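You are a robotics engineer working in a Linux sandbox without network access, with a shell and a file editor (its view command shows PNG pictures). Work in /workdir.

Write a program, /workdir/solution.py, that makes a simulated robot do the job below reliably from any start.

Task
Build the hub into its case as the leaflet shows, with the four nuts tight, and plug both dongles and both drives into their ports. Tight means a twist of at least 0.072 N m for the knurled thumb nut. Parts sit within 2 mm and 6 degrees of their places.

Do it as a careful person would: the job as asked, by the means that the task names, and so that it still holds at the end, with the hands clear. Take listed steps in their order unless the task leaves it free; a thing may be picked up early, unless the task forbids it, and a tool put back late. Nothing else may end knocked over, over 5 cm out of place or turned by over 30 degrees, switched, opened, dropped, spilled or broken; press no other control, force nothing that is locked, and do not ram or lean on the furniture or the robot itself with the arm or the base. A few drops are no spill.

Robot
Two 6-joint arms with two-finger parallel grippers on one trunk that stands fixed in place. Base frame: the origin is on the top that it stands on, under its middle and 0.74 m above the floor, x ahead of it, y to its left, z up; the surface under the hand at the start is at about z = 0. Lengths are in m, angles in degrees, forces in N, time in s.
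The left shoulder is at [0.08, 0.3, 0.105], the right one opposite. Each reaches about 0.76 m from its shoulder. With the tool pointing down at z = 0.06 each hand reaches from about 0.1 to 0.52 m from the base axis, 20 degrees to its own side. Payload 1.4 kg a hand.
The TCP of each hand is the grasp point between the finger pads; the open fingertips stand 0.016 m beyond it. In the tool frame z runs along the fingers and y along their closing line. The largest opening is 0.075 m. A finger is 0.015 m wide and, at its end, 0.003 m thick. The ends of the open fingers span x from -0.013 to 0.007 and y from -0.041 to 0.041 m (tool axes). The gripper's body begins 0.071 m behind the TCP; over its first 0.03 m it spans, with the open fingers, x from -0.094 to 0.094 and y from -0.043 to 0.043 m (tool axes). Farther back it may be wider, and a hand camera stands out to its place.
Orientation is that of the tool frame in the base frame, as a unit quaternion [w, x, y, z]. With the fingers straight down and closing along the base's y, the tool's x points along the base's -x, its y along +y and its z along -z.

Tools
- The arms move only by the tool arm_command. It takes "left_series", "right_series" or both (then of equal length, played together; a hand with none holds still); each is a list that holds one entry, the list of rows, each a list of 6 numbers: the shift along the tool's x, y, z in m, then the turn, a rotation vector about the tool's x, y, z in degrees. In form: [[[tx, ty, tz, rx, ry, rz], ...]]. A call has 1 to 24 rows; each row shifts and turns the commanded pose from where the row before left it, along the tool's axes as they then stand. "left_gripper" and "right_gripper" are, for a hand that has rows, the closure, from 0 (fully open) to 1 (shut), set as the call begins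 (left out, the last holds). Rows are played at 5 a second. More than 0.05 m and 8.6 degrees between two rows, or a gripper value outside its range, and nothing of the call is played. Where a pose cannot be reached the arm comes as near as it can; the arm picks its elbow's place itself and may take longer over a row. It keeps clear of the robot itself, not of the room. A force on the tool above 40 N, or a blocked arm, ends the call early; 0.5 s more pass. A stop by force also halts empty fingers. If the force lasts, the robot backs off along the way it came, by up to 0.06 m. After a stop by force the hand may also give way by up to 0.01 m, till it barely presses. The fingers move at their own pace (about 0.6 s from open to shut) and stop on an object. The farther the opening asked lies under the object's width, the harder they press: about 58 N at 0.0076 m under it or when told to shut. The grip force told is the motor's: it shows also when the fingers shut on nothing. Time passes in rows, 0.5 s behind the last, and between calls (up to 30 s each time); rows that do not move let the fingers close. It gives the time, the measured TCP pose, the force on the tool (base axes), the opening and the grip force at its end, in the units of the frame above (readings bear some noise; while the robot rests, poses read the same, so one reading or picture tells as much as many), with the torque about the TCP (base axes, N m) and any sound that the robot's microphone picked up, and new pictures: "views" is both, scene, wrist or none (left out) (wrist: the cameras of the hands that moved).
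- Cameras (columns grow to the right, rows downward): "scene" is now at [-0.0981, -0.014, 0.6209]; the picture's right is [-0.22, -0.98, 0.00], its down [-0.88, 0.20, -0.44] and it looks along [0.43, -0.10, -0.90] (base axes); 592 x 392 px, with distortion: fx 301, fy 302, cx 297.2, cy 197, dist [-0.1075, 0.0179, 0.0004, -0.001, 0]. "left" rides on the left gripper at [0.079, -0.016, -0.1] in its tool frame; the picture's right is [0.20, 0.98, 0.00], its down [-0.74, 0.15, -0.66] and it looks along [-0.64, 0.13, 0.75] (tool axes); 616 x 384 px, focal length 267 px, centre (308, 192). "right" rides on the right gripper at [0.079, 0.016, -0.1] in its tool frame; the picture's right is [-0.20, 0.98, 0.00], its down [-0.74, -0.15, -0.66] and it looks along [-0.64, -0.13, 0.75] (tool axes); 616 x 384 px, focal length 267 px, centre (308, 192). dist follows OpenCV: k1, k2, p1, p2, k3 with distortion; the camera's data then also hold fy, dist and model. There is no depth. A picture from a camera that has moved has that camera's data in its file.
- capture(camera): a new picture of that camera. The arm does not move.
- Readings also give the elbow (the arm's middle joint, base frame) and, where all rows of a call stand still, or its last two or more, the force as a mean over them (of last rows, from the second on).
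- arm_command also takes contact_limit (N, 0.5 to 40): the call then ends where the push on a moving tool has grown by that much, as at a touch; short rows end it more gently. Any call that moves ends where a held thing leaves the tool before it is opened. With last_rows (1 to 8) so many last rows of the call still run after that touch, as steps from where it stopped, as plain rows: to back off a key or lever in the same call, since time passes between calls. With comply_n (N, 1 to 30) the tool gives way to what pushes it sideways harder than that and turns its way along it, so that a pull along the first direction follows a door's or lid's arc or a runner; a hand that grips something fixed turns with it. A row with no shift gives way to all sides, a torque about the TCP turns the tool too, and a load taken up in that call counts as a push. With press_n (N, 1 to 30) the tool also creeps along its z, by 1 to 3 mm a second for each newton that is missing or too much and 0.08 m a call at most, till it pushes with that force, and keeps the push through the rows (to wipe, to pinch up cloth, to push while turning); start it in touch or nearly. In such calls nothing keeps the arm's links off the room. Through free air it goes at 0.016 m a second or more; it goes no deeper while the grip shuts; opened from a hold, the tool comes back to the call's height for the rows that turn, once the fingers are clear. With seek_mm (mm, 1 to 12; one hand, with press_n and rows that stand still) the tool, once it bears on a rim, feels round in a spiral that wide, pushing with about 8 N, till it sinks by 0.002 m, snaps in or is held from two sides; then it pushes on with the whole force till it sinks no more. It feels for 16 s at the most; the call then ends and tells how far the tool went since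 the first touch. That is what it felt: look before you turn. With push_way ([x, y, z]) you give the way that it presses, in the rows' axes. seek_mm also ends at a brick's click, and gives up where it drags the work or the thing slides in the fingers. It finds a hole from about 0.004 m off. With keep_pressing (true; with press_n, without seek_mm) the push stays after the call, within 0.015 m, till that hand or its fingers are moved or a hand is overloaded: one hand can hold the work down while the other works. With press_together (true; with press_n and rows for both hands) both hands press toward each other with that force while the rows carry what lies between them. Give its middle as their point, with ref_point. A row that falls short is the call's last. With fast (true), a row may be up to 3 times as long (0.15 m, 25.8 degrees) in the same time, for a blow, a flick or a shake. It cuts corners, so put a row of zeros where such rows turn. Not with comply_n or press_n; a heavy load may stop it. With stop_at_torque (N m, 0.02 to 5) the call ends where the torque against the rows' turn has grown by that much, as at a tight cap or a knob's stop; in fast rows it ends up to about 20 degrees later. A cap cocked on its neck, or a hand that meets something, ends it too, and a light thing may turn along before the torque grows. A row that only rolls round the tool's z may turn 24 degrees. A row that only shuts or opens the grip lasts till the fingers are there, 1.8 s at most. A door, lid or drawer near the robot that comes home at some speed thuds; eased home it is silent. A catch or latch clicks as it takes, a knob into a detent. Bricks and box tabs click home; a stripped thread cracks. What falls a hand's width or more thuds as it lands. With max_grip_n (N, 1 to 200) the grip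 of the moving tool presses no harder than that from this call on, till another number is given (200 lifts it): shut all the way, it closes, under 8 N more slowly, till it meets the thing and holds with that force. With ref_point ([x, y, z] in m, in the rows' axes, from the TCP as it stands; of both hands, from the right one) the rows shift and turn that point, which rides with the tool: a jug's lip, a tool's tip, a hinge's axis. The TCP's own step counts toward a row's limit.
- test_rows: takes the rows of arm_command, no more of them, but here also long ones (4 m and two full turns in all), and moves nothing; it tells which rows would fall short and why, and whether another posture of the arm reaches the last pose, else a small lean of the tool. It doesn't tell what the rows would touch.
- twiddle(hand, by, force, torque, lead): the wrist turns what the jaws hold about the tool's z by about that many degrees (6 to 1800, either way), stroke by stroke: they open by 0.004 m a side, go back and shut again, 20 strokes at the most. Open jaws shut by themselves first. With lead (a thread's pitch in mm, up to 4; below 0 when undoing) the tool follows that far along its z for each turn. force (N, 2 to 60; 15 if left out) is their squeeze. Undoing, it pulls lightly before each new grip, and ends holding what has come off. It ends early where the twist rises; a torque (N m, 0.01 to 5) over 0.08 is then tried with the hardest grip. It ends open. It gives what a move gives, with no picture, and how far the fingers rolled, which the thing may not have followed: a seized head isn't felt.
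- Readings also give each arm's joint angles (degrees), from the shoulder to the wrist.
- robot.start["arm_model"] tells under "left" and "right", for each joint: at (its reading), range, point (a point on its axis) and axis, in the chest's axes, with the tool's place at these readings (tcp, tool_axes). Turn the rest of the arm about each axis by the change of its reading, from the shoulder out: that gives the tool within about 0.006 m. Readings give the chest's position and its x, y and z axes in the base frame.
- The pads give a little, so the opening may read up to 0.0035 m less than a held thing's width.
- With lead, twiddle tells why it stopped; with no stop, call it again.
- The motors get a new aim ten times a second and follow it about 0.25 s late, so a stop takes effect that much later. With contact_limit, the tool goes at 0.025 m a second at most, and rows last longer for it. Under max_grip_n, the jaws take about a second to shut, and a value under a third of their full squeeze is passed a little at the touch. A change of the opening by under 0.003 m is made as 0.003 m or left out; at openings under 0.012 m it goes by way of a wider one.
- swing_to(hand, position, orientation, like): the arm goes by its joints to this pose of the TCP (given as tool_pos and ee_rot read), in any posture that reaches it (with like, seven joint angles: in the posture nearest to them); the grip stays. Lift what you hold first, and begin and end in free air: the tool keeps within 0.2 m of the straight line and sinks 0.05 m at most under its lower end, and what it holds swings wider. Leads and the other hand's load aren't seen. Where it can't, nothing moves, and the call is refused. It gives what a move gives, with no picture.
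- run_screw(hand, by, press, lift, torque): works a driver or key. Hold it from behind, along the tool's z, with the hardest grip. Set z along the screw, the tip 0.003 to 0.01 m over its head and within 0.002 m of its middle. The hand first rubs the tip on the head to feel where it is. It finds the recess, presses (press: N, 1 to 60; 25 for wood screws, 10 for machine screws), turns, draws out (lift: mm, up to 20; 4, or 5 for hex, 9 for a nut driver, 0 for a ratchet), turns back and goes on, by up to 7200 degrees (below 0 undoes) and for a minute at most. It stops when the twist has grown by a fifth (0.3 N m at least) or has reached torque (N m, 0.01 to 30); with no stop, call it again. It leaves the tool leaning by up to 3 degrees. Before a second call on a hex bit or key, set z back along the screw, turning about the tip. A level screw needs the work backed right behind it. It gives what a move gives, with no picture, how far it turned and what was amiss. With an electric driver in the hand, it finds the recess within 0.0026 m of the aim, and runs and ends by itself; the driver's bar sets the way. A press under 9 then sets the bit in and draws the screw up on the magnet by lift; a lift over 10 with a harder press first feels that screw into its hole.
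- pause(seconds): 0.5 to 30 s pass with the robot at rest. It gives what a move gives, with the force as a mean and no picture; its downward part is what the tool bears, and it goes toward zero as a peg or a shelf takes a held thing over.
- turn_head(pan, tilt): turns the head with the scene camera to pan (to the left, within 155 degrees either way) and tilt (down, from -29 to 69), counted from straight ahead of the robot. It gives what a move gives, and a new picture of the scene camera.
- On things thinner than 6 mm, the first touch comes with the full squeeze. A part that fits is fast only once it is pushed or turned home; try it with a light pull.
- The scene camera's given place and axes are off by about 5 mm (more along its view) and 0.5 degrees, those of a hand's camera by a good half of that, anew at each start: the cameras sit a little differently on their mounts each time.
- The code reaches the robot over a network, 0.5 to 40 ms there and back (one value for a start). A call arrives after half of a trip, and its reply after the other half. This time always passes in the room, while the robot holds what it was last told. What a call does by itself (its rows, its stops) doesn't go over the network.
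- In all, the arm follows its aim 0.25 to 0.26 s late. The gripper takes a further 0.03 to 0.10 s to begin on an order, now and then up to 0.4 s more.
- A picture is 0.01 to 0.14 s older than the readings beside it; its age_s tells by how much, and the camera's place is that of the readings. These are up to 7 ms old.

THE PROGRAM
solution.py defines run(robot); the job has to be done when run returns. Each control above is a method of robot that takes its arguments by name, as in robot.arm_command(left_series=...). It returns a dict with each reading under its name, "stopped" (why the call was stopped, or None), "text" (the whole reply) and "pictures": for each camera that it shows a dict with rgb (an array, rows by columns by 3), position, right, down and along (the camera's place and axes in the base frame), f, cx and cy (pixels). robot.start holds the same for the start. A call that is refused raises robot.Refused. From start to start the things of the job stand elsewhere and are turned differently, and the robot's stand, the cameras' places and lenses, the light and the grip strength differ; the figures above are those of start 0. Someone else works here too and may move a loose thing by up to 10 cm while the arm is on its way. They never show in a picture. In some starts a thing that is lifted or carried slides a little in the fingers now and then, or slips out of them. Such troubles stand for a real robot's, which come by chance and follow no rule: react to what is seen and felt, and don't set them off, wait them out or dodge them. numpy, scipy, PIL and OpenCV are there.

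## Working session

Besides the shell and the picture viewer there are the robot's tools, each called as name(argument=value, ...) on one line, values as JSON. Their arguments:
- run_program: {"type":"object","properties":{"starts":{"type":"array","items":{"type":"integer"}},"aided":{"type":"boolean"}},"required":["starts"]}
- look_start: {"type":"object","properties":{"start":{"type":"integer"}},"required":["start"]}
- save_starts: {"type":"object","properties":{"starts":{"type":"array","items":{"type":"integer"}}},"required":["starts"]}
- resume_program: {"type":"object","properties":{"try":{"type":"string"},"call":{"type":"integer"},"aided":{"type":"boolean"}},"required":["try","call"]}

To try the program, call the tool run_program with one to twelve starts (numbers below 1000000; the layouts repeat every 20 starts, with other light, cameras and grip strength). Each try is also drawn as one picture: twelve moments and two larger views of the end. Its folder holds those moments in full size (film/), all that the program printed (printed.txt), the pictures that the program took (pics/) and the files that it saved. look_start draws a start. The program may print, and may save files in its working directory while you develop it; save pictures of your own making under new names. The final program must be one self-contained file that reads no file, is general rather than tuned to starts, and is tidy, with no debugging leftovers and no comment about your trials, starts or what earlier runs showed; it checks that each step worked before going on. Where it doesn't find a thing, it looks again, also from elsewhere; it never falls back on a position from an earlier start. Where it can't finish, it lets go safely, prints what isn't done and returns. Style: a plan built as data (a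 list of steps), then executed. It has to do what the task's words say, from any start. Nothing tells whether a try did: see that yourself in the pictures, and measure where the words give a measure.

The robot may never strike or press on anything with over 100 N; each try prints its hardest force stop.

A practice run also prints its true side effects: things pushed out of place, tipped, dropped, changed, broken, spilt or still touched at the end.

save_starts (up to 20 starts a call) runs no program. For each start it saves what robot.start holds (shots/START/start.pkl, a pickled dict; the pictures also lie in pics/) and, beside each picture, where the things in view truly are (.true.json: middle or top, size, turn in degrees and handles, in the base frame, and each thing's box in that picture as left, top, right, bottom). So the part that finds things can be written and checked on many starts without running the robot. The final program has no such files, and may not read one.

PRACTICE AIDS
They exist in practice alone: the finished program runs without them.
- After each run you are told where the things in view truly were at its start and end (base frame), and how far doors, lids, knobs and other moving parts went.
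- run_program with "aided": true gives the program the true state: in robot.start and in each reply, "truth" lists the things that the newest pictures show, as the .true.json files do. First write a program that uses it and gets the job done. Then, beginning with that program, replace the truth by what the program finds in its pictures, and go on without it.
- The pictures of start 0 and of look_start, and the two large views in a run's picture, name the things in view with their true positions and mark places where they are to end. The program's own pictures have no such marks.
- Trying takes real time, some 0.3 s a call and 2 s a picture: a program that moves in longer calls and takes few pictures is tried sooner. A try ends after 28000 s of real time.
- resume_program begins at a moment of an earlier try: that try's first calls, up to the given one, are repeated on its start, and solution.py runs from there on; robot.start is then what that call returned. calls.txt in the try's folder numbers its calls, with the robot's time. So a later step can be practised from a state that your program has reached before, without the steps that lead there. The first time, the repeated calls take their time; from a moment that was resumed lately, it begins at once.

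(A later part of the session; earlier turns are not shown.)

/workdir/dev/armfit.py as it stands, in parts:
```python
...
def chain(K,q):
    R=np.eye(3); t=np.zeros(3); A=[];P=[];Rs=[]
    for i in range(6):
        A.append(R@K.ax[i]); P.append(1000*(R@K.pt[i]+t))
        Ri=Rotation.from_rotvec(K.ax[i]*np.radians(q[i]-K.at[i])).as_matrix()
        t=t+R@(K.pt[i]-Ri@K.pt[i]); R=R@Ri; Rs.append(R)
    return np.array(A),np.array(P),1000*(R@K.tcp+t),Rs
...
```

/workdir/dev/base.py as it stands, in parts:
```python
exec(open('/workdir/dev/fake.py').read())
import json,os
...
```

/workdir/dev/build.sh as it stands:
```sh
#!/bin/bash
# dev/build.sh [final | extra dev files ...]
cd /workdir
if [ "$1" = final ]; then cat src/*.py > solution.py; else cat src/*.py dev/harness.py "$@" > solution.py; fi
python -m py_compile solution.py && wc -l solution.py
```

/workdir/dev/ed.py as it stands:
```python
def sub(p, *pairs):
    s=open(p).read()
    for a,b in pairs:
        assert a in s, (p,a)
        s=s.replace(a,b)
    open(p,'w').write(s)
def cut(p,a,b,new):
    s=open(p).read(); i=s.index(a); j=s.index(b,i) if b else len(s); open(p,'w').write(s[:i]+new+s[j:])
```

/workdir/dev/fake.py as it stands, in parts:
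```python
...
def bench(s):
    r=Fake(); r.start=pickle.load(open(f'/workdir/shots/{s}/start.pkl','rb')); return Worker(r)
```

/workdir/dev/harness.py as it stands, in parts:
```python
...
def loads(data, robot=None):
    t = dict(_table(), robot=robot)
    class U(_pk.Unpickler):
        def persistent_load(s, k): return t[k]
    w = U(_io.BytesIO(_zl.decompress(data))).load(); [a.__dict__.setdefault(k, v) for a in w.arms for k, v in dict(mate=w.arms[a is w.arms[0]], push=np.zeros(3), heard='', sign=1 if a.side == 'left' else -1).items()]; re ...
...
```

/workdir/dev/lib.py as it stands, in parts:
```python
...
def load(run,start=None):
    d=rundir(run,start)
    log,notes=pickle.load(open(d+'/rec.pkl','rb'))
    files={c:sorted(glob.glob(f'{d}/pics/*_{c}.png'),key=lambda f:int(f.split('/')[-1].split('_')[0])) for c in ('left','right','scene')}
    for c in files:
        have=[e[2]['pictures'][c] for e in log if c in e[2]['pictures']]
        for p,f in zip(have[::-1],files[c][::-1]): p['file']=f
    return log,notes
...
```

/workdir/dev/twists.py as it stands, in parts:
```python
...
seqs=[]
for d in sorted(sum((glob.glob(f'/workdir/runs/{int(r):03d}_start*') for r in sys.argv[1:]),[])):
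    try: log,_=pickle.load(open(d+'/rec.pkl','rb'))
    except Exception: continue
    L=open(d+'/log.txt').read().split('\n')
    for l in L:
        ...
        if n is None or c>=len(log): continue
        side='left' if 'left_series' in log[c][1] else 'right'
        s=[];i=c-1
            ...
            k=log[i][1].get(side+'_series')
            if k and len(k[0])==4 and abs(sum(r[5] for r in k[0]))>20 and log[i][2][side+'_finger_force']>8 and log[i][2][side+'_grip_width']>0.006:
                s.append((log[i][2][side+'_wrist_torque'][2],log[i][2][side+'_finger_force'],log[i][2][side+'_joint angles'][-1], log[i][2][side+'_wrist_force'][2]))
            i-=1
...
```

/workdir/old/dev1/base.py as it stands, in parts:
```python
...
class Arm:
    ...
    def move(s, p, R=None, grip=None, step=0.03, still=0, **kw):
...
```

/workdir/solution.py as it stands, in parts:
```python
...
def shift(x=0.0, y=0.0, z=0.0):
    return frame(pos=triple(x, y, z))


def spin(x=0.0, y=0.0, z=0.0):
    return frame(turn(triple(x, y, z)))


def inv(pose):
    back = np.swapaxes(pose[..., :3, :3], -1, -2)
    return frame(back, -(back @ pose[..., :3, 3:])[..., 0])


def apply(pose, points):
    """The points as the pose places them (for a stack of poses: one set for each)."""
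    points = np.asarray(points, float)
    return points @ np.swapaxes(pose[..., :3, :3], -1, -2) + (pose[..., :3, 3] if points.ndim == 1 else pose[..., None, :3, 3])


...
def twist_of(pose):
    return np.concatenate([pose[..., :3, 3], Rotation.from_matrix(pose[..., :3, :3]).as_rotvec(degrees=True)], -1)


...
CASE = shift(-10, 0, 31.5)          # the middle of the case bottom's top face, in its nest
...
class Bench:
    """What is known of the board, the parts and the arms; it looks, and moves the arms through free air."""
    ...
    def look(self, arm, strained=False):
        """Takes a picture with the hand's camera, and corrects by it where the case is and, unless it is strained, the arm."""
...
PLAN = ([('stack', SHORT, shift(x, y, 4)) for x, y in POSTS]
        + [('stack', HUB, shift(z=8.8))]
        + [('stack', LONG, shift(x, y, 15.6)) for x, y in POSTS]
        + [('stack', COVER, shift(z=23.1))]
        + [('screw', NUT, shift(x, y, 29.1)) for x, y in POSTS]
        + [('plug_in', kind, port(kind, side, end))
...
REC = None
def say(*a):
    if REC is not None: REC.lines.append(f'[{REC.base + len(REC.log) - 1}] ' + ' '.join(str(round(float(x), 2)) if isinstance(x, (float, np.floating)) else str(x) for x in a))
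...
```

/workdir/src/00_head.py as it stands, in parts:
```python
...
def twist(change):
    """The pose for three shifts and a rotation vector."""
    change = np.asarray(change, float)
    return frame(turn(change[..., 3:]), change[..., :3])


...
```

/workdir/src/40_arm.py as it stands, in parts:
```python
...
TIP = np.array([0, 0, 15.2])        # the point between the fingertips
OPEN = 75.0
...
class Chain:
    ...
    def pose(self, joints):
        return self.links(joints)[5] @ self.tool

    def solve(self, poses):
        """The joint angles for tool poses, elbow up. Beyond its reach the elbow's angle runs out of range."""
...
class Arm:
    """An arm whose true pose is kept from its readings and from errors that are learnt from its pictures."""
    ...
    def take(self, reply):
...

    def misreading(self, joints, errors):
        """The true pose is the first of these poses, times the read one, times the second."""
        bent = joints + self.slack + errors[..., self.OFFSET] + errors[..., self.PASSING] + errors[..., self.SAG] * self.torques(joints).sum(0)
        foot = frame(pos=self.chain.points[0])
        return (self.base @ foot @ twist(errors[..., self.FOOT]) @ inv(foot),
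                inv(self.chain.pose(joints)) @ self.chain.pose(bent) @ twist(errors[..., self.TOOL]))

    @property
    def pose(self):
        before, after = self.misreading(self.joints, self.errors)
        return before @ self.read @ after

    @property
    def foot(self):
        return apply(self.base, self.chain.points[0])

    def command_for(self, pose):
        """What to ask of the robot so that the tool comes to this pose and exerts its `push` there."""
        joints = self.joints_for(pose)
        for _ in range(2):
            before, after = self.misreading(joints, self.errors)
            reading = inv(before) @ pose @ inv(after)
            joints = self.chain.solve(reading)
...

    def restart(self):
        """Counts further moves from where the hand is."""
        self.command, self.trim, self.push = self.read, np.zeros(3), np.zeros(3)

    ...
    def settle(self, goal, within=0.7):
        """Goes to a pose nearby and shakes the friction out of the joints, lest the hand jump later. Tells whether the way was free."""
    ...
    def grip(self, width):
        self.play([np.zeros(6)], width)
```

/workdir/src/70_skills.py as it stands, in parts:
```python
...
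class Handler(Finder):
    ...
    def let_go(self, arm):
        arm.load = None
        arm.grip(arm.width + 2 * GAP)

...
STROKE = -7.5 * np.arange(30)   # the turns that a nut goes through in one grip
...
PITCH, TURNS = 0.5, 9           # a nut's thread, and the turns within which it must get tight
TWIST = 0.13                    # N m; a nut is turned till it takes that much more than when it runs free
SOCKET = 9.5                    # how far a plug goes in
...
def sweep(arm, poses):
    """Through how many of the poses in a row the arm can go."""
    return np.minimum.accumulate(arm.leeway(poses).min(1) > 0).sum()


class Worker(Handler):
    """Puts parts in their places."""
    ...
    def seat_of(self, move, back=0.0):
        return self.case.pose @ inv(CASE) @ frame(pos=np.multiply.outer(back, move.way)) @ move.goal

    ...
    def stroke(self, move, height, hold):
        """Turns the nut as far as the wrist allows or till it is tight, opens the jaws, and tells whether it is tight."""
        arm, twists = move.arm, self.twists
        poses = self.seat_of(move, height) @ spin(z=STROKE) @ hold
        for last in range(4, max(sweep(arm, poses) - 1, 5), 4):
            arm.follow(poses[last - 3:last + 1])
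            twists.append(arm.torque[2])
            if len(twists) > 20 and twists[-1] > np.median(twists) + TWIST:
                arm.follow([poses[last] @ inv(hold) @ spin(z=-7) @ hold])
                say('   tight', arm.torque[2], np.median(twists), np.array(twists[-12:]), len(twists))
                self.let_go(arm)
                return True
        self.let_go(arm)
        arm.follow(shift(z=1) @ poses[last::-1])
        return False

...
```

```bash
cd /workdir && cat dev/fake.py; cat > dev/twists2.py <<'E'
exec(open('/workdir/dev/fake.py').read())
import pickle, glob, sys
out=[]
for d in sorted(sum((glob.glob(f'/workdir/runs/{int(r):03d}_start*') for r in sys.argv[1:]),[])):
    try: log,notes=pickle.load(open(d+'/rec.pkl','rb'))
    except Exception: continue
    for l in open(d+'/log.txt').read().split('\n'):
        if ' tight ' not in l or not l.split()[-1].isdigit(): continue
        c=int(l[1:l.index(']')]); n=int(l.split()[-1])
        if c>=len(log): continue
        side='left' if 'left_series' in log[c][1] else 'right'
        ns=[x for x in notes if x['call']<c and x['side']==side and x['tag']=='look'][-12:]
        note=ns[0]; w=loads(note['state']); arm=w.arms[side=='right']; cmd=arm.command; s=[]
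        byc={x['call']:x for x in ns}
        for i in range(note['call']+1,c+1):
            name,k,r=log[i]
            if i in byc: cmd=loads(byc[i]['state']).arms[side=='right'].command
            rows=k.get(side+'_series')
            if not rows: continue
            for row in rows[0]: cmd=cmd@twist(np.array(row)*(1000,1000,1000,1,1,1))
            if (len(rows[0])==4 and abs(sum(x[5] for x in rows[0]))>20 or i==c) and r[side+'_finger_force']>8 and r[side+'_grip_width']>0.006:
                arm.take(r); qc=arm.chain.solve(cmd); T=np.array(r[side+'_wrist_torque'])
                s.append((T[2],-T@arm.read[:3,2],-(qc[5]-arm.joints[5])/5.73,-(qc[5]-r[side+'_joint angles'][-1])/5.73,r[side+'_joint angles'][-1],*r[side+'_wrist_force']))
        out.append((d[-11:],side,np.array(s[-n-1:])))
pickle.dump(out,open('/tmp/tw.pkl','wb'))
E
OMP_NUM_THREADS=1 python dev/twists2.py 37 39 && python - <<'E'
import pickle,numpy as np
np.set_printoptions(precision=3,suppress=True,linewidth=220)
o=pickle.load(open('/tmp/tw.pkl','rb')); print(len(o))
for j,n in enumerate(['base z','tool z','lag(pose)','lag(joint)']):
    res=np.concatenate([s[8:-8,j]-np.median(s[:,j]) for _,_,s in o]); A=np.array([s[-9:,j]-np.median(s[:,j]) for _,_,s in o])
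    print(n,'median',np.mean([np.median(s[:,j]) for _,_,s in o]).round(3),'sd',res.std().round(3),np.quantile(res,[0.001,.01,.5,.99,.999]),'\n   end',A.mean(0),'\n   sd ',A.std(0))
for d,side,s in o[:10]: print(d,side,(s[-10:,2]-np.median(s[:,2])).round(2),(s[-3:,1]-np.median(s[:,1])).round(2))
E
```

```text
exec(open('/workdir/dev/lib.py').read()); exec(open('/workdir/dev/harness.py').read())
class Fake: pass
def bench(s):
    r=Fake(); r.start=pickle.load(open(f'/workdir/shots/{s}/start.pkl','rb')); return Worker(r)
44
base z median 0.082 sd 0.029 [-0.159 -0.1    0.     0.05   0.07 ] 
   end [0.001 0.001 0.004 0.013 0.023 0.042 0.06  0.185 0.133] 
   sd  [0.024 0.027 0.032 0.039 0.043 0.045 0.038 0.036 0.055]
tool z median 0.082 sd 0.029 [-0.158 -0.1   -0.001  0.054  0.072] 
   end [0.002 0.    0.004 0.013 0.022 0.041 0.059 0.184 0.133] 
   sd  [0.025 0.027 0.032 0.039 0.043 0.045 0.037 0.035 0.055]
lag(pose) median 0.021 sd 0.028 [-0.174 -0.065 -0.001  0.061  0.074] 
   end [-0.002 -0.003 -0.003  0.003  0.014  0.025  0.033  0.062  0.073] 
   sd  [0.049 0.032 0.037 0.059 0.073 0.109 0.12  0.169 0.179]
lag(joint) median 0.021 sd 0.027 [-0.183 -0.065 -0.     0.058  0.073] 
   end [-0.004 -0.005 -0.     0.003  0.012  0.024  0.032  0.063  0.073] 
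   sd  [0.044 0.032 0.039 0.06  0.074 0.111 0.12  0.171 0.178]
039_start40 left [ 0.03  0.    0.02 -0.04 -0.03  0.02  0.02  0.07  0.12  0.1 ] [0.03 0.18 0.1 ]
039_start40 left [-0.02  0.01  0.07  0.01  0.09  0.14  0.02  0.22  0.24  0.15] [0.08 0.24 0.16]
039_start40 left [ 0.01  0.02 -0.03 -0.02 -0.    0.02  0.06  0.13  0.21  0.18] [0.07 0.17 0.15]
039_start40 left [-0.01 -0.05 -0.04  0.02  0.04  0.08  0.2   0.03  0.18  0.28] [-0.    0.2   0.15]
039_start42 right [ 0.01 -0.    0.    0.04  0.04 -0.02 -0.09 -0.15 -0.18 -0.2 ] [0.07 0.2  0.19]
039_start42 right [ 0.04 -0.01  0.   -0.04 -0.02 -0.02 -0.04 -0.12 -0.12 -0.16] [0.03 0.18 0.1 ]
039_start42 right [ 0.02  0.01 -0.03  0.04  0.03  0.    0.02 -0.08 -0.14 -0.1 ] [-0.    0.15  0.08]
039_start42 left [ 0.04  0.03 -0.02 -0.01  0.03  0.02  0.09  0.17  0.19  0.17] [0.03 0.14 0.2 ]
039_start45 left [-0.02 -0.02  0.01 -0.04 -0.02  0.04  0.13  0.17  0.17  0.22] [0.13 0.21 0.14]
039_start45 left [-0.03 -0.04  0.02  0.02  0.04  0.    0.1   0.13  0.19  0.23] [0.07 0.27 0.08]
```

```bash
cd /workdir && python - <<'E'
import pickle,numpy as np
np.set_printoptions(precision=3,suppress=True,linewidth=220)
o=pickle.load(open('/tmp/tw.pkl','rb'))
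for d,side,s in o:
    if side=='right': s[:,2:4]*=-1
for j,n in list(enumerate(['base z','tool z','lag(pose)','lag(joint)']))[1:]:
    res=np.concatenate([s[8:-8,j]-np.median(s[:,j]) for _,_,s in o]); A=np.array([s[-9:,j]-np.median(s[:,j]) for _,_,s in o])
    print(n,'median',np.mean([np.median(s[:,j]) for _,_,s in o]).round(3),np.std([np.median(s[:,j]) for _,_,s in o]).round(3),'sd',res.std().round(3),np.quantile(res,[0.001,.01,.5,.99,.999]),'\n   end',A.mean(0),'\n   sd ',A.std(0))
R=np.concatenate([s[8:-8,:4]-np.median(s[:,:4],0) for _,_,s in o]); print(np.corrcoef(R.T))
R=np.concatenate([s[-5:,:4]-np.median(s[:,:4],0) for _,_,s in o]); print(np.corrcoef(R.T))
d,side,s=o[1]; print(s[-22:].round(2))
E
grep -h -A3 twiddle runs/016_start7/calls.txt | cut -c1-300 | head -8; grep -h -i -E 'twid|turned|rolled' runs/01[46]_start7/log.txt runs/01[46]_start7/printed.txt | cut -c1-300 | head
```

```text
tool z median 0.082 0.01 sd 0.029 [-0.158 -0.1   -0.001  0.054  0.072] 
   end [0.002 0.    0.004 0.013 0.022 0.041 0.059 0.184 0.133] 
   sd  [0.025 0.027 0.032 0.039 0.043 0.045 0.037 0.035 0.055]
lag(pose) median 0.075 0.012 sd 0.028 [-0.08  -0.064 -0.002  0.061  0.174] 
   end [-0.     0.004  0.005  0.025  0.049  0.087  0.111  0.174  0.186] 
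   sd  [0.049 0.032 0.037 0.054 0.056 0.07  0.055 0.047 0.054]
lag(joint) median 0.074 0.013 sd 0.027 [-0.078 -0.062 -0.001  0.06   0.183] 
   end [0.    0.003 0.007 0.025 0.05  0.088 0.11  0.176 0.185] 
   sd  [0.044 0.033 0.038 0.055 0.056 0.072 0.057 0.046 0.053]
[[ 1.     0.991 -0.012 -0.007]
 [ 0.991  1.    -0.01  -0.008]
 [-0.012 -0.01   1.     0.931]
 [-0.007 -0.008  0.931  1.   ]]
[[1.    0.998 0.694 0.692]
 [0.998 1.    0.695 0.694]
 [0.694 0.695 1.    0.991]
 [0.692 0.694 0.991 1.   ]]
[[  0.09   0.09   0.09   0.09 -14.     4.6   -4.9    2.  ]
 [ -0.02  -0.02   0.08   0.08 -40.8   -2.1    3.7   -1.1 ]
 [  0.08   0.08   0.04   0.05 -68.6    4.3   -5.8    2.8 ]
 [ -0.07  -0.07   0.02   0.   -98.2   -1.     3.5   -0.3 ]
 [  0.15   0.15   0.02   0.01  66.1    0.6   -1.2   -0.1 ]
 [  0.12   0.12   0.08   0.08  38.7    2.5   -4.2    0.6 ]
 [  0.07   0.07   0.08   0.09  11.9   -1.7    1.7    0.5 ]
 [  0.12   0.12   0.05   0.04 -14.8    3.2   -3.2    0.9 ]
 [  0.12   0.12   0.05   0.06 -41.4    3.1   -3.1    1.4 ]
 [  0.01   0.01   0.     0.   -69.4    1.2   -0.1    0.4 ]
 [  0.08   0.08   0.1    0.09 -98.3    1.5   -1.1   -0.2 ]
 [  0.02   0.02   0.09   0.07  66.9    2.8   -1.2    0.1 ]
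 [ -0.04  -0.04   0.06   0.08  39.    -4.5    7.     0.  ]
 [  0.1    0.1    0.09   0.07  12.1   -0.2    1.9    0.  ]
 [  0.16   0.16   0.14   0.13 -13.9    6.1   -7.9    1.6 ]
 [  0.16   0.15   0.09   0.1  -40.8   -0.5    1.7    0.8 ]
 [  0.1    0.1    0.17   0.16 -68.1    3.    -3.5   -0.1 ]
 [  0.02   0.03   0.21   0.2  -97.2    4.    -4.4    1.6 ]
 [  0.1    0.1    0.1    0.09  66.6    2.5   -3.4    0.7 ]
 [  0.18   0.18   0.3    0.3   40.    -3.2    2.9    0.  ]
 [  0.34   0.34   0.32   0.31  13.3    3.6   -4.1    1.1 ]
 [  0.25   0.25   0.23   0.22   6.6   -3.1    6.2    0.2 ]]
338 645.0 s twiddle
339 645.0 s capture
340 646.6 s arm_command
341 646.6 s capture
[400]    ! twiddle the arm has no room for the strokes ['fingers rolled: 3.0', 'strokes: 3']
[400] twiddled [5.12 1.43 2.94] [ 3.12 -2.38  1.7 ] 11.3
[440]    ! twiddle the grip shut on nothing ['fingers rolled: 200.0', 'strokes: 2']
[440] twiddled [-3.58 -4.07 -1.12] [-0.1  0.3  0.7] 0.0
[338]    ! twiddle the arm has no room for the strokes ['fingers rolled: 71.0', 'strokes: 5']
[338] twiddled [-0.62  2.2   0.3 ] [-1.1  -0.01  0.3 ] 11.1 117.41
```

```bash
cd /workdir && python - <<'E'
import pickle,numpy as np
np.set_printoptions(precision=2,suppress=True,linewidth=220)
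o=pickle.load(open('/tmp/tw.pkl','rb'))
for d,side,s in sorted(o,key=lambda t:len(t[2])):
    if side=='right': s[:,2:4]*=-1
    f=lambda v:' '.join(f'{100*x:3.0f}' for x in v)
    print(d[-2:],side[0],len(s)-1,'T',f(s[57:,1]-np.median(s[:,1])).ljust(40),'| L',f(s[57:,3]-np.median(s[:,3])))
E
```

```text
40 l 62 T  -0   3   0   3  18  10                  | L  -2   2   1   5  12  11
42 r 62 T   1   4   7   7  20  19                  | L  -4   2  10  17  20  21
42 r 62 T   1   5   9   3  18  10                  | L   3   3   5   9  12  16
42 r 62 T   3  -0   3  -0  15   8                  | L  -5  -1  -2   6  14  10
45 l 62 T   2  -4   3   1  17  15                  | L  -1   1   1   5  14  15
46 l 62 T  -3   2  -2   1  13  12                  | L   2   4   3   8  13  18
48 l 62 T   2   3   2   7  17   7                  | L  -1  -0   7   5  16  19
50 r 62 T   1   2  -3   3  15   7                  | L   1  -3   2   3  11  13
51 r 62 T  -2  -0   4   4  16  17                  | L  -3  -1   2   7  14  16
52 l 62 T  -3   1   6   6  16   8                  | L   1   1   4   5  11  22
59 l 62 T  -7   1 -15   6  14  16                  | L  -3  -1   4   4  17  19
40 l 63 T  -2 -10   3   4   7  17  15              | L  -4  -0   3   5  14  23  19
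45 l 63 T  -1   0   3   1   7  27   8              | L   1   3  -1  10  13  20  22
46 l 63 T  -2   2   7   4   5  17   8              | L   4  -3   5   5  11  15  18
46 l 63 T   3   2  -2   6  11  16  10              | L   0  -4   4   8  10  14  20
47 l 63 T  -2  -2   5   1  11  21  27              | L  -1   2   5   5  11  20  18
47 l 63 T  -4  -3  -2  -1   2  14  27              | L   0  -0   1   4  10  19  20
48 l 63 T  -1  -1  -1  10   6  24  23              | L  -1   1   2   8  11  23  26
50 l 63 T  -3   3  -3   4   0  19   8              | L   5  -1   6   3  11  18  20
51 r 63 T  -0  -1   2   6   5  23  -0              | L  -0   5   4   5  15  12  13
51 r 63 T   3   3  -3   3   4  15  12              | L  -3  -0   2   2   7  15  20
52 l 63 T   3   1  -1   3   2  16  15              | L  -1  -2  -1   3   4  18  13
56 r 63 T  -5  -4   1   2   4  25  10              | L  -3   1   4   4   8  18  22
59 l 63 T  -0   1   3   3  13  21  16              | L  -3  -3   5   5   6  16  23
59 l 63 T   0   5  -9   4   6  16  18              | L  -0   1   4   3   3   9  11
59 l 63 T   2  -1  -0   5   6  18  14              | L  -4   0   3   4   3  19  18
42 l 64 T   2  -3   4   0   7   3  14  20          | L  -1  -1   2   3   9  17  18  16
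45 l 64 T  -1  -2   1   3   2  13  21  14          | L   2  -4   0   4  12  17  16  22
45 r 64 T   1  -1  -2  11   8  10  15  11          | L  -3   1   3   7  13  16  16   9
50 l 64 T  -0  -0   1  -3   7  12  23  13          | L  -1  -5   3   0  11  16  17  27
52 l 64 T   0   0   0   5   1   2  14  13          | L  -0   2   1   4   4  11  11  12
56 r 64 T   3   4   6   8   8  10  21   9          | L   4   1   3  12  20  19  22  17
56 r 64 T  -2   4   4   0   9  10  14  14          | L  -2   1  -1   9  12  20  13  21
40 l 65 T   4   4   1   2   4   3  -0  20  15      | L  -3  -7   2   4   9  19   4  19  28
47 l 65 T  -4  -0   1   4   3   7   8  24  17      | L   1  -1   7   6  10  21  14  19  19
47 r 65 T   1  -2   7   2   5   8   1  15  11      | L  -0   1   4   5  17  16  16  15  16
48 l 65 T   1   2   2   5   6   8   9  21  15      | L   0   1   5  10  13  24  18  28  32
52 l 65 T   4  -0   2   5   9   5   9  16   9      | L  -6   0   3   7   7  17  19  19  11
56 r 65 T   4  -2  -5   2   6   8   9  18  25      | L  -5   0   3   7   5  16  16  25  26
40 l 66 T -13   0   6   6   0  -7   0   8  24  16  | L   1   0   6   3   9  13   2  23  24  15
48 l 66 T   1  -5  -4  -1   4  13  -1  11  24  14  | L  -3  -1  -0   9  14  26  18  16  27  26
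46 l 67 T   2   1   2   1  -1  11   4  12  11  20   7 | L  -3  -1  -1   3   6  15   5  26  19  28  27
51 r 67 T   0  -1  -3  -1  11   8   6   9   1  17  11 | L   0  -0   2   5   7  15  16  25   0  22  12
50 r 72 T   2  -3  -1   2   3  11  12   7   7   6  11   3   6   4  21  11 | L   4   1   3  10  10  20  21  25   8  10  20   7   8  12  21  15
```

```bash
cd /workdir && python - <<'E'
import pickle,numpy as np
np.set_printoptions(precision=3,suppress=True,linewidth=220)
o=pickle.load(open('/tmp/tw.pkl','rb'))
free=[];end=[]
for d,side,s in o:
    if side=='right': s[:,2:4]*=-1
    M=(s[:-1,1]+s[:-1,2])/2
    r=np.array([M[i-3:i].mean()-np.median(M[:i]) for i in range(21,len(M)+1)])
    free.append(r[:59-21].max()); end.append((len(M),r[-1]))
    if free[-1]>0.05: print(d,side,np.argmax(r[:38])+21,(s[:,2]-np.median(s[:,2])).round(2)[np.argmax(r[:38])+15:][:10])
print(np.sort(free)[-8:]); print(' '.join(f'{n}:{v:.2f}' for n,v in sorted(end)))
E
```

```text
[0.026 0.026 0.027 0.028 0.03  0.031 0.033 0.035]
62:0.05 62:0.05 62:0.06 62:0.06 62:0.07 62:0.07 62:0.08 62:0.08 62:0.09 62:0.10 62:0.13 63:0.07 63:0.08 63:0.08 63:0.08 63:0.09 63:0.09 63:0.09 63:0.11 63:0.11 63:0.11 63:0.11 63:0.12 63:0.12 63:0.13 63:0.14 64:0.07 64:0.12 64:0.13 64:0.14 64:0.14 64:0.15 64:0.16 65:0.11 65:0.12 65:0.14 65:0.15 65:0.15 65:0.18 66:0.14 66:0.16 67:0.12 67:0.20 72:0.12
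```

```bash
cd /workdir && python - <<'E'
exec(open('/workdir/dev/ed.py').read())
sub('src/40_arm.py', ("""    def restart(self):
""", """    @property
    def twisting(self):
        \"\"\"How hard (N m) the hand twists clockwise, as seen from above: the mean of its reading and of what the wrist's lag tells.\"\"\"
        lag = self.sign * (self.joints - self.chain.solve(self.command))[5]
        return (self.torque[2] + lag / self.GIVE[5]) / 2

    def restart(self):
"""))
sub('src/70_skills.py', ("""            twists.append(arm.torque[2])
            if len(twists) > 20 and twists[-1] > np.median(twists) + TWIST:
                arm.follow([poses[last] @ inv(hold) @ spin(z=-7) @ hold])
                say('   tight', arm.torque[2], np.median(twists), np.array(twists[-12:]), len(twists))
""", """            twists.append(arm.twisting)
            if len(twists) > 20 and np.mean(twists[-3:]) > np.median(twists) + TWIST:
                say('   tight', np.median(twists), np.array(twists[-9:]) - np.median(twists), len(twists))
"""), ("TWIST = 0.13                    # N m; a nut is turned till it takes that much more than when it runs free",
       "TWIST = 0.11                    # N m; a nut is turned till it takes that much more than when it ran free, three times running"))
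E
cat > dev/x_fault.py <<'E'
import sys as _sys
_F = dict(dice=None, steps=(), armed=False, nuts=0)
_carry = Worker.carry_out
def carry_out(self, skill, kind, seat):
    index = [k for k, s in enumerate(PLAN) if s[2] is seat][0]
    if _F['dice'] is None:
        _F['dice'] = d = np.random.default_rng(int(abs(self.arms[0].base[0, 3]) * 1e4))
        _F['steps'] = [d.choice([0, 1, 2, 3, 4, 4, 5, 6, 7, 8, 9, 9]), d.choice([10, 11, 12, 13, 14, 15]), d.choice([14, 15, 16, 17, 16, 17])]
    _F['armed'] = index in _F['steps']
    _carry(self, skill, kind, seat)
Worker.carry_out = carry_out
_follow = Arm.follow
def follow(self, poses, pace=25.0, width=None):
    if _F['armed'] and self.load and _sys._getframe(1).f_code.co_name == 'fly' and len(poses) > 3:
        _F['armed'] = False
        far = np.linalg.norm(apply(poses, TIP)[:, :2] - CASE[:2, 3], axis=1) > 70
        k = _F['dice'].integers(max(np.minimum.accumulate(far).sum(), 1))
        _follow(self, poses[:k + 1], pace, width)
        say('INJECT', self.load.kind.name, (self.pose @ self.load.pose)[:3, 3])
        self.robot.arm_command(**{f'{self.side}_series': [[[0.0] * 6]], f'{self.side}_gripper': max(0, 1 - (self.width + 8) / OPEN)})
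        try: self.grip(self.asked_width)
        finally: self.restart()
        say('INJECT NOT NOTICED'); poses = poses[k:]
    _follow(self, poses, pace, width)
Arm.follow = follow
def _nut_yaw(self, move):
    self.look(move.arm); t = REC.log[-1][2]['truth']
    B = np.array(next(x['centre'] for x in REC.start['truth'] if 'board' in x['name'])) * (1, 1, 0)
    n = min((x for x in t if 'nut' in x['name']), key=lambda x: np.linalg.norm(1000 * (x['centre'] - B) - move.goal[:3, 3]))
    return n['yaw'], n['centre'][2]
_stroke = Worker.stroke
def stroke(self, move, height, hold):
    arm = move.arm; tight = _stroke(self, move, height, hold)
    _F['nuts'] += tight
    if tight and _F['nuts'] % 2 and REC.start.get('truth'):
        poses = self.seat_of(move, height) @ spin(z=STROKE) @ hold
        last = np.linalg.norm(poses[:, :3, 0] - arm.pose[:3, 0], axis=1).argmin()
        arm.follow(shift(z=1) @ poses[last::-1]); before = _nut_yaw(self, move)
        arm.settle(poses[0], within=1.2); arm.grip(move.width - 9); more = []
        for last in range(4, max(sweep(arm, poses) - 1, 5), 4):
            arm.follow(poses[last - 3:last + 1]); more.append(arm.twisting - np.median(self.twists))
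        force = arm.squeeze; self.let_go(arm); arm.follow(shift(z=1) @ poses[last::-1])
        say('PROBE', len(self.twists), 'yaw', before, _nut_yaw(self, move), 'grip', force, np.array(more))
    return tight
Worker.stroke = stroke
_find_base = Bench.find_base
def find_base(self):
    start = self.robot.start
    if int(start['left_tool_pos'][0] * 1e4) % 3: return _find_base(self)
    usual = _find_base(self)
    self.robot.start = dict(start, pictures=dict(start['pictures'], scene=dict(start['pictures']['scene'], rgb=start['pictures']['scene']['rgb'][::-1, :, ::-1].copy())))
    try: base = _find_base(self)
    finally: self.robot.start = start
    say('TURNED HEAD', twist_of(inv(usual) @ base)); return base
Bench.find_base = find_base
E
dev/build.sh dev/x_fault.py && grep -n "^def run\|^def dev_run" solution.py && cat > /tmp/t.py <<'E'
exec(open('/workdir/dev/fake.py').read())
w=bench(53); print(w.arms[0].twisting, w.arms[0].base[:3,3])
E
OMP_NUM_THREADS=1 python /tmp/t.py; cat dev/lib.py | head -20
```

```text
1946 solution.py
1767:def run(robot):
1871:def dev_run(robot):
1885:def run(robot):
-0.01 [-367.86  110.94   -0.  ]
import glob, pickle, sys, json, time
sys.path.insert(0,'/workdir/dev')
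for _f in sorted(glob.glob('/workdir/src/*.py')): exec(compile(open(_f).read(), _f, 'exec'))
from sheet import sheet
np.set_printoptions(precision=2, suppress=True, linewidth=200)
def overlay(view,bodies,wanted=None,scale=3,crop=None,gap=0.4):
    im=cv2.resize(np.clip(view.rgb,0,255).astype(np.uint8),None,fx=scale,fy=scale,interpolation=cv2.INTER_CUBIC)
    if bodies:
        line=view.outline(bodies,bodies if wanted is None else wanted,spacing=2.0,gap=gap)
        sp,n,_=view.place(bodies,line)
        for p in sp:
            x,y=np.round((p+0.5)*scale-0.5).astype(int); im[y:y+1+(scale>2),x:x+1+(scale>2)]=(255,0,255)
    if crop is not None: im=im[max(0,int(crop[1]*scale)):max(1,int(crop[3]*scale)),max(0,int(crop[0]*scale)):max(1,int(crop[2]*scale))]
    return im if im.size else np.zeros((4,4,3),np.uint8)
def zoom(view,point,half,scale,bodies=None,**k):
    c=np.round(view.pixels(apply(inv(view.pose),point))).astype(int)
    hx,hy=(half,half) if np.isscalar(half) else half
    return overlay(view,bodies,scale=scale,crop=(c[0]-hx,c[1]-hy,c[0]+hx,c[1]+hy),**k)
def rundir(run,start=None):
    if isinstance(run,str): return run if run.startswith('/') else '/workdir/runs/'+run
```

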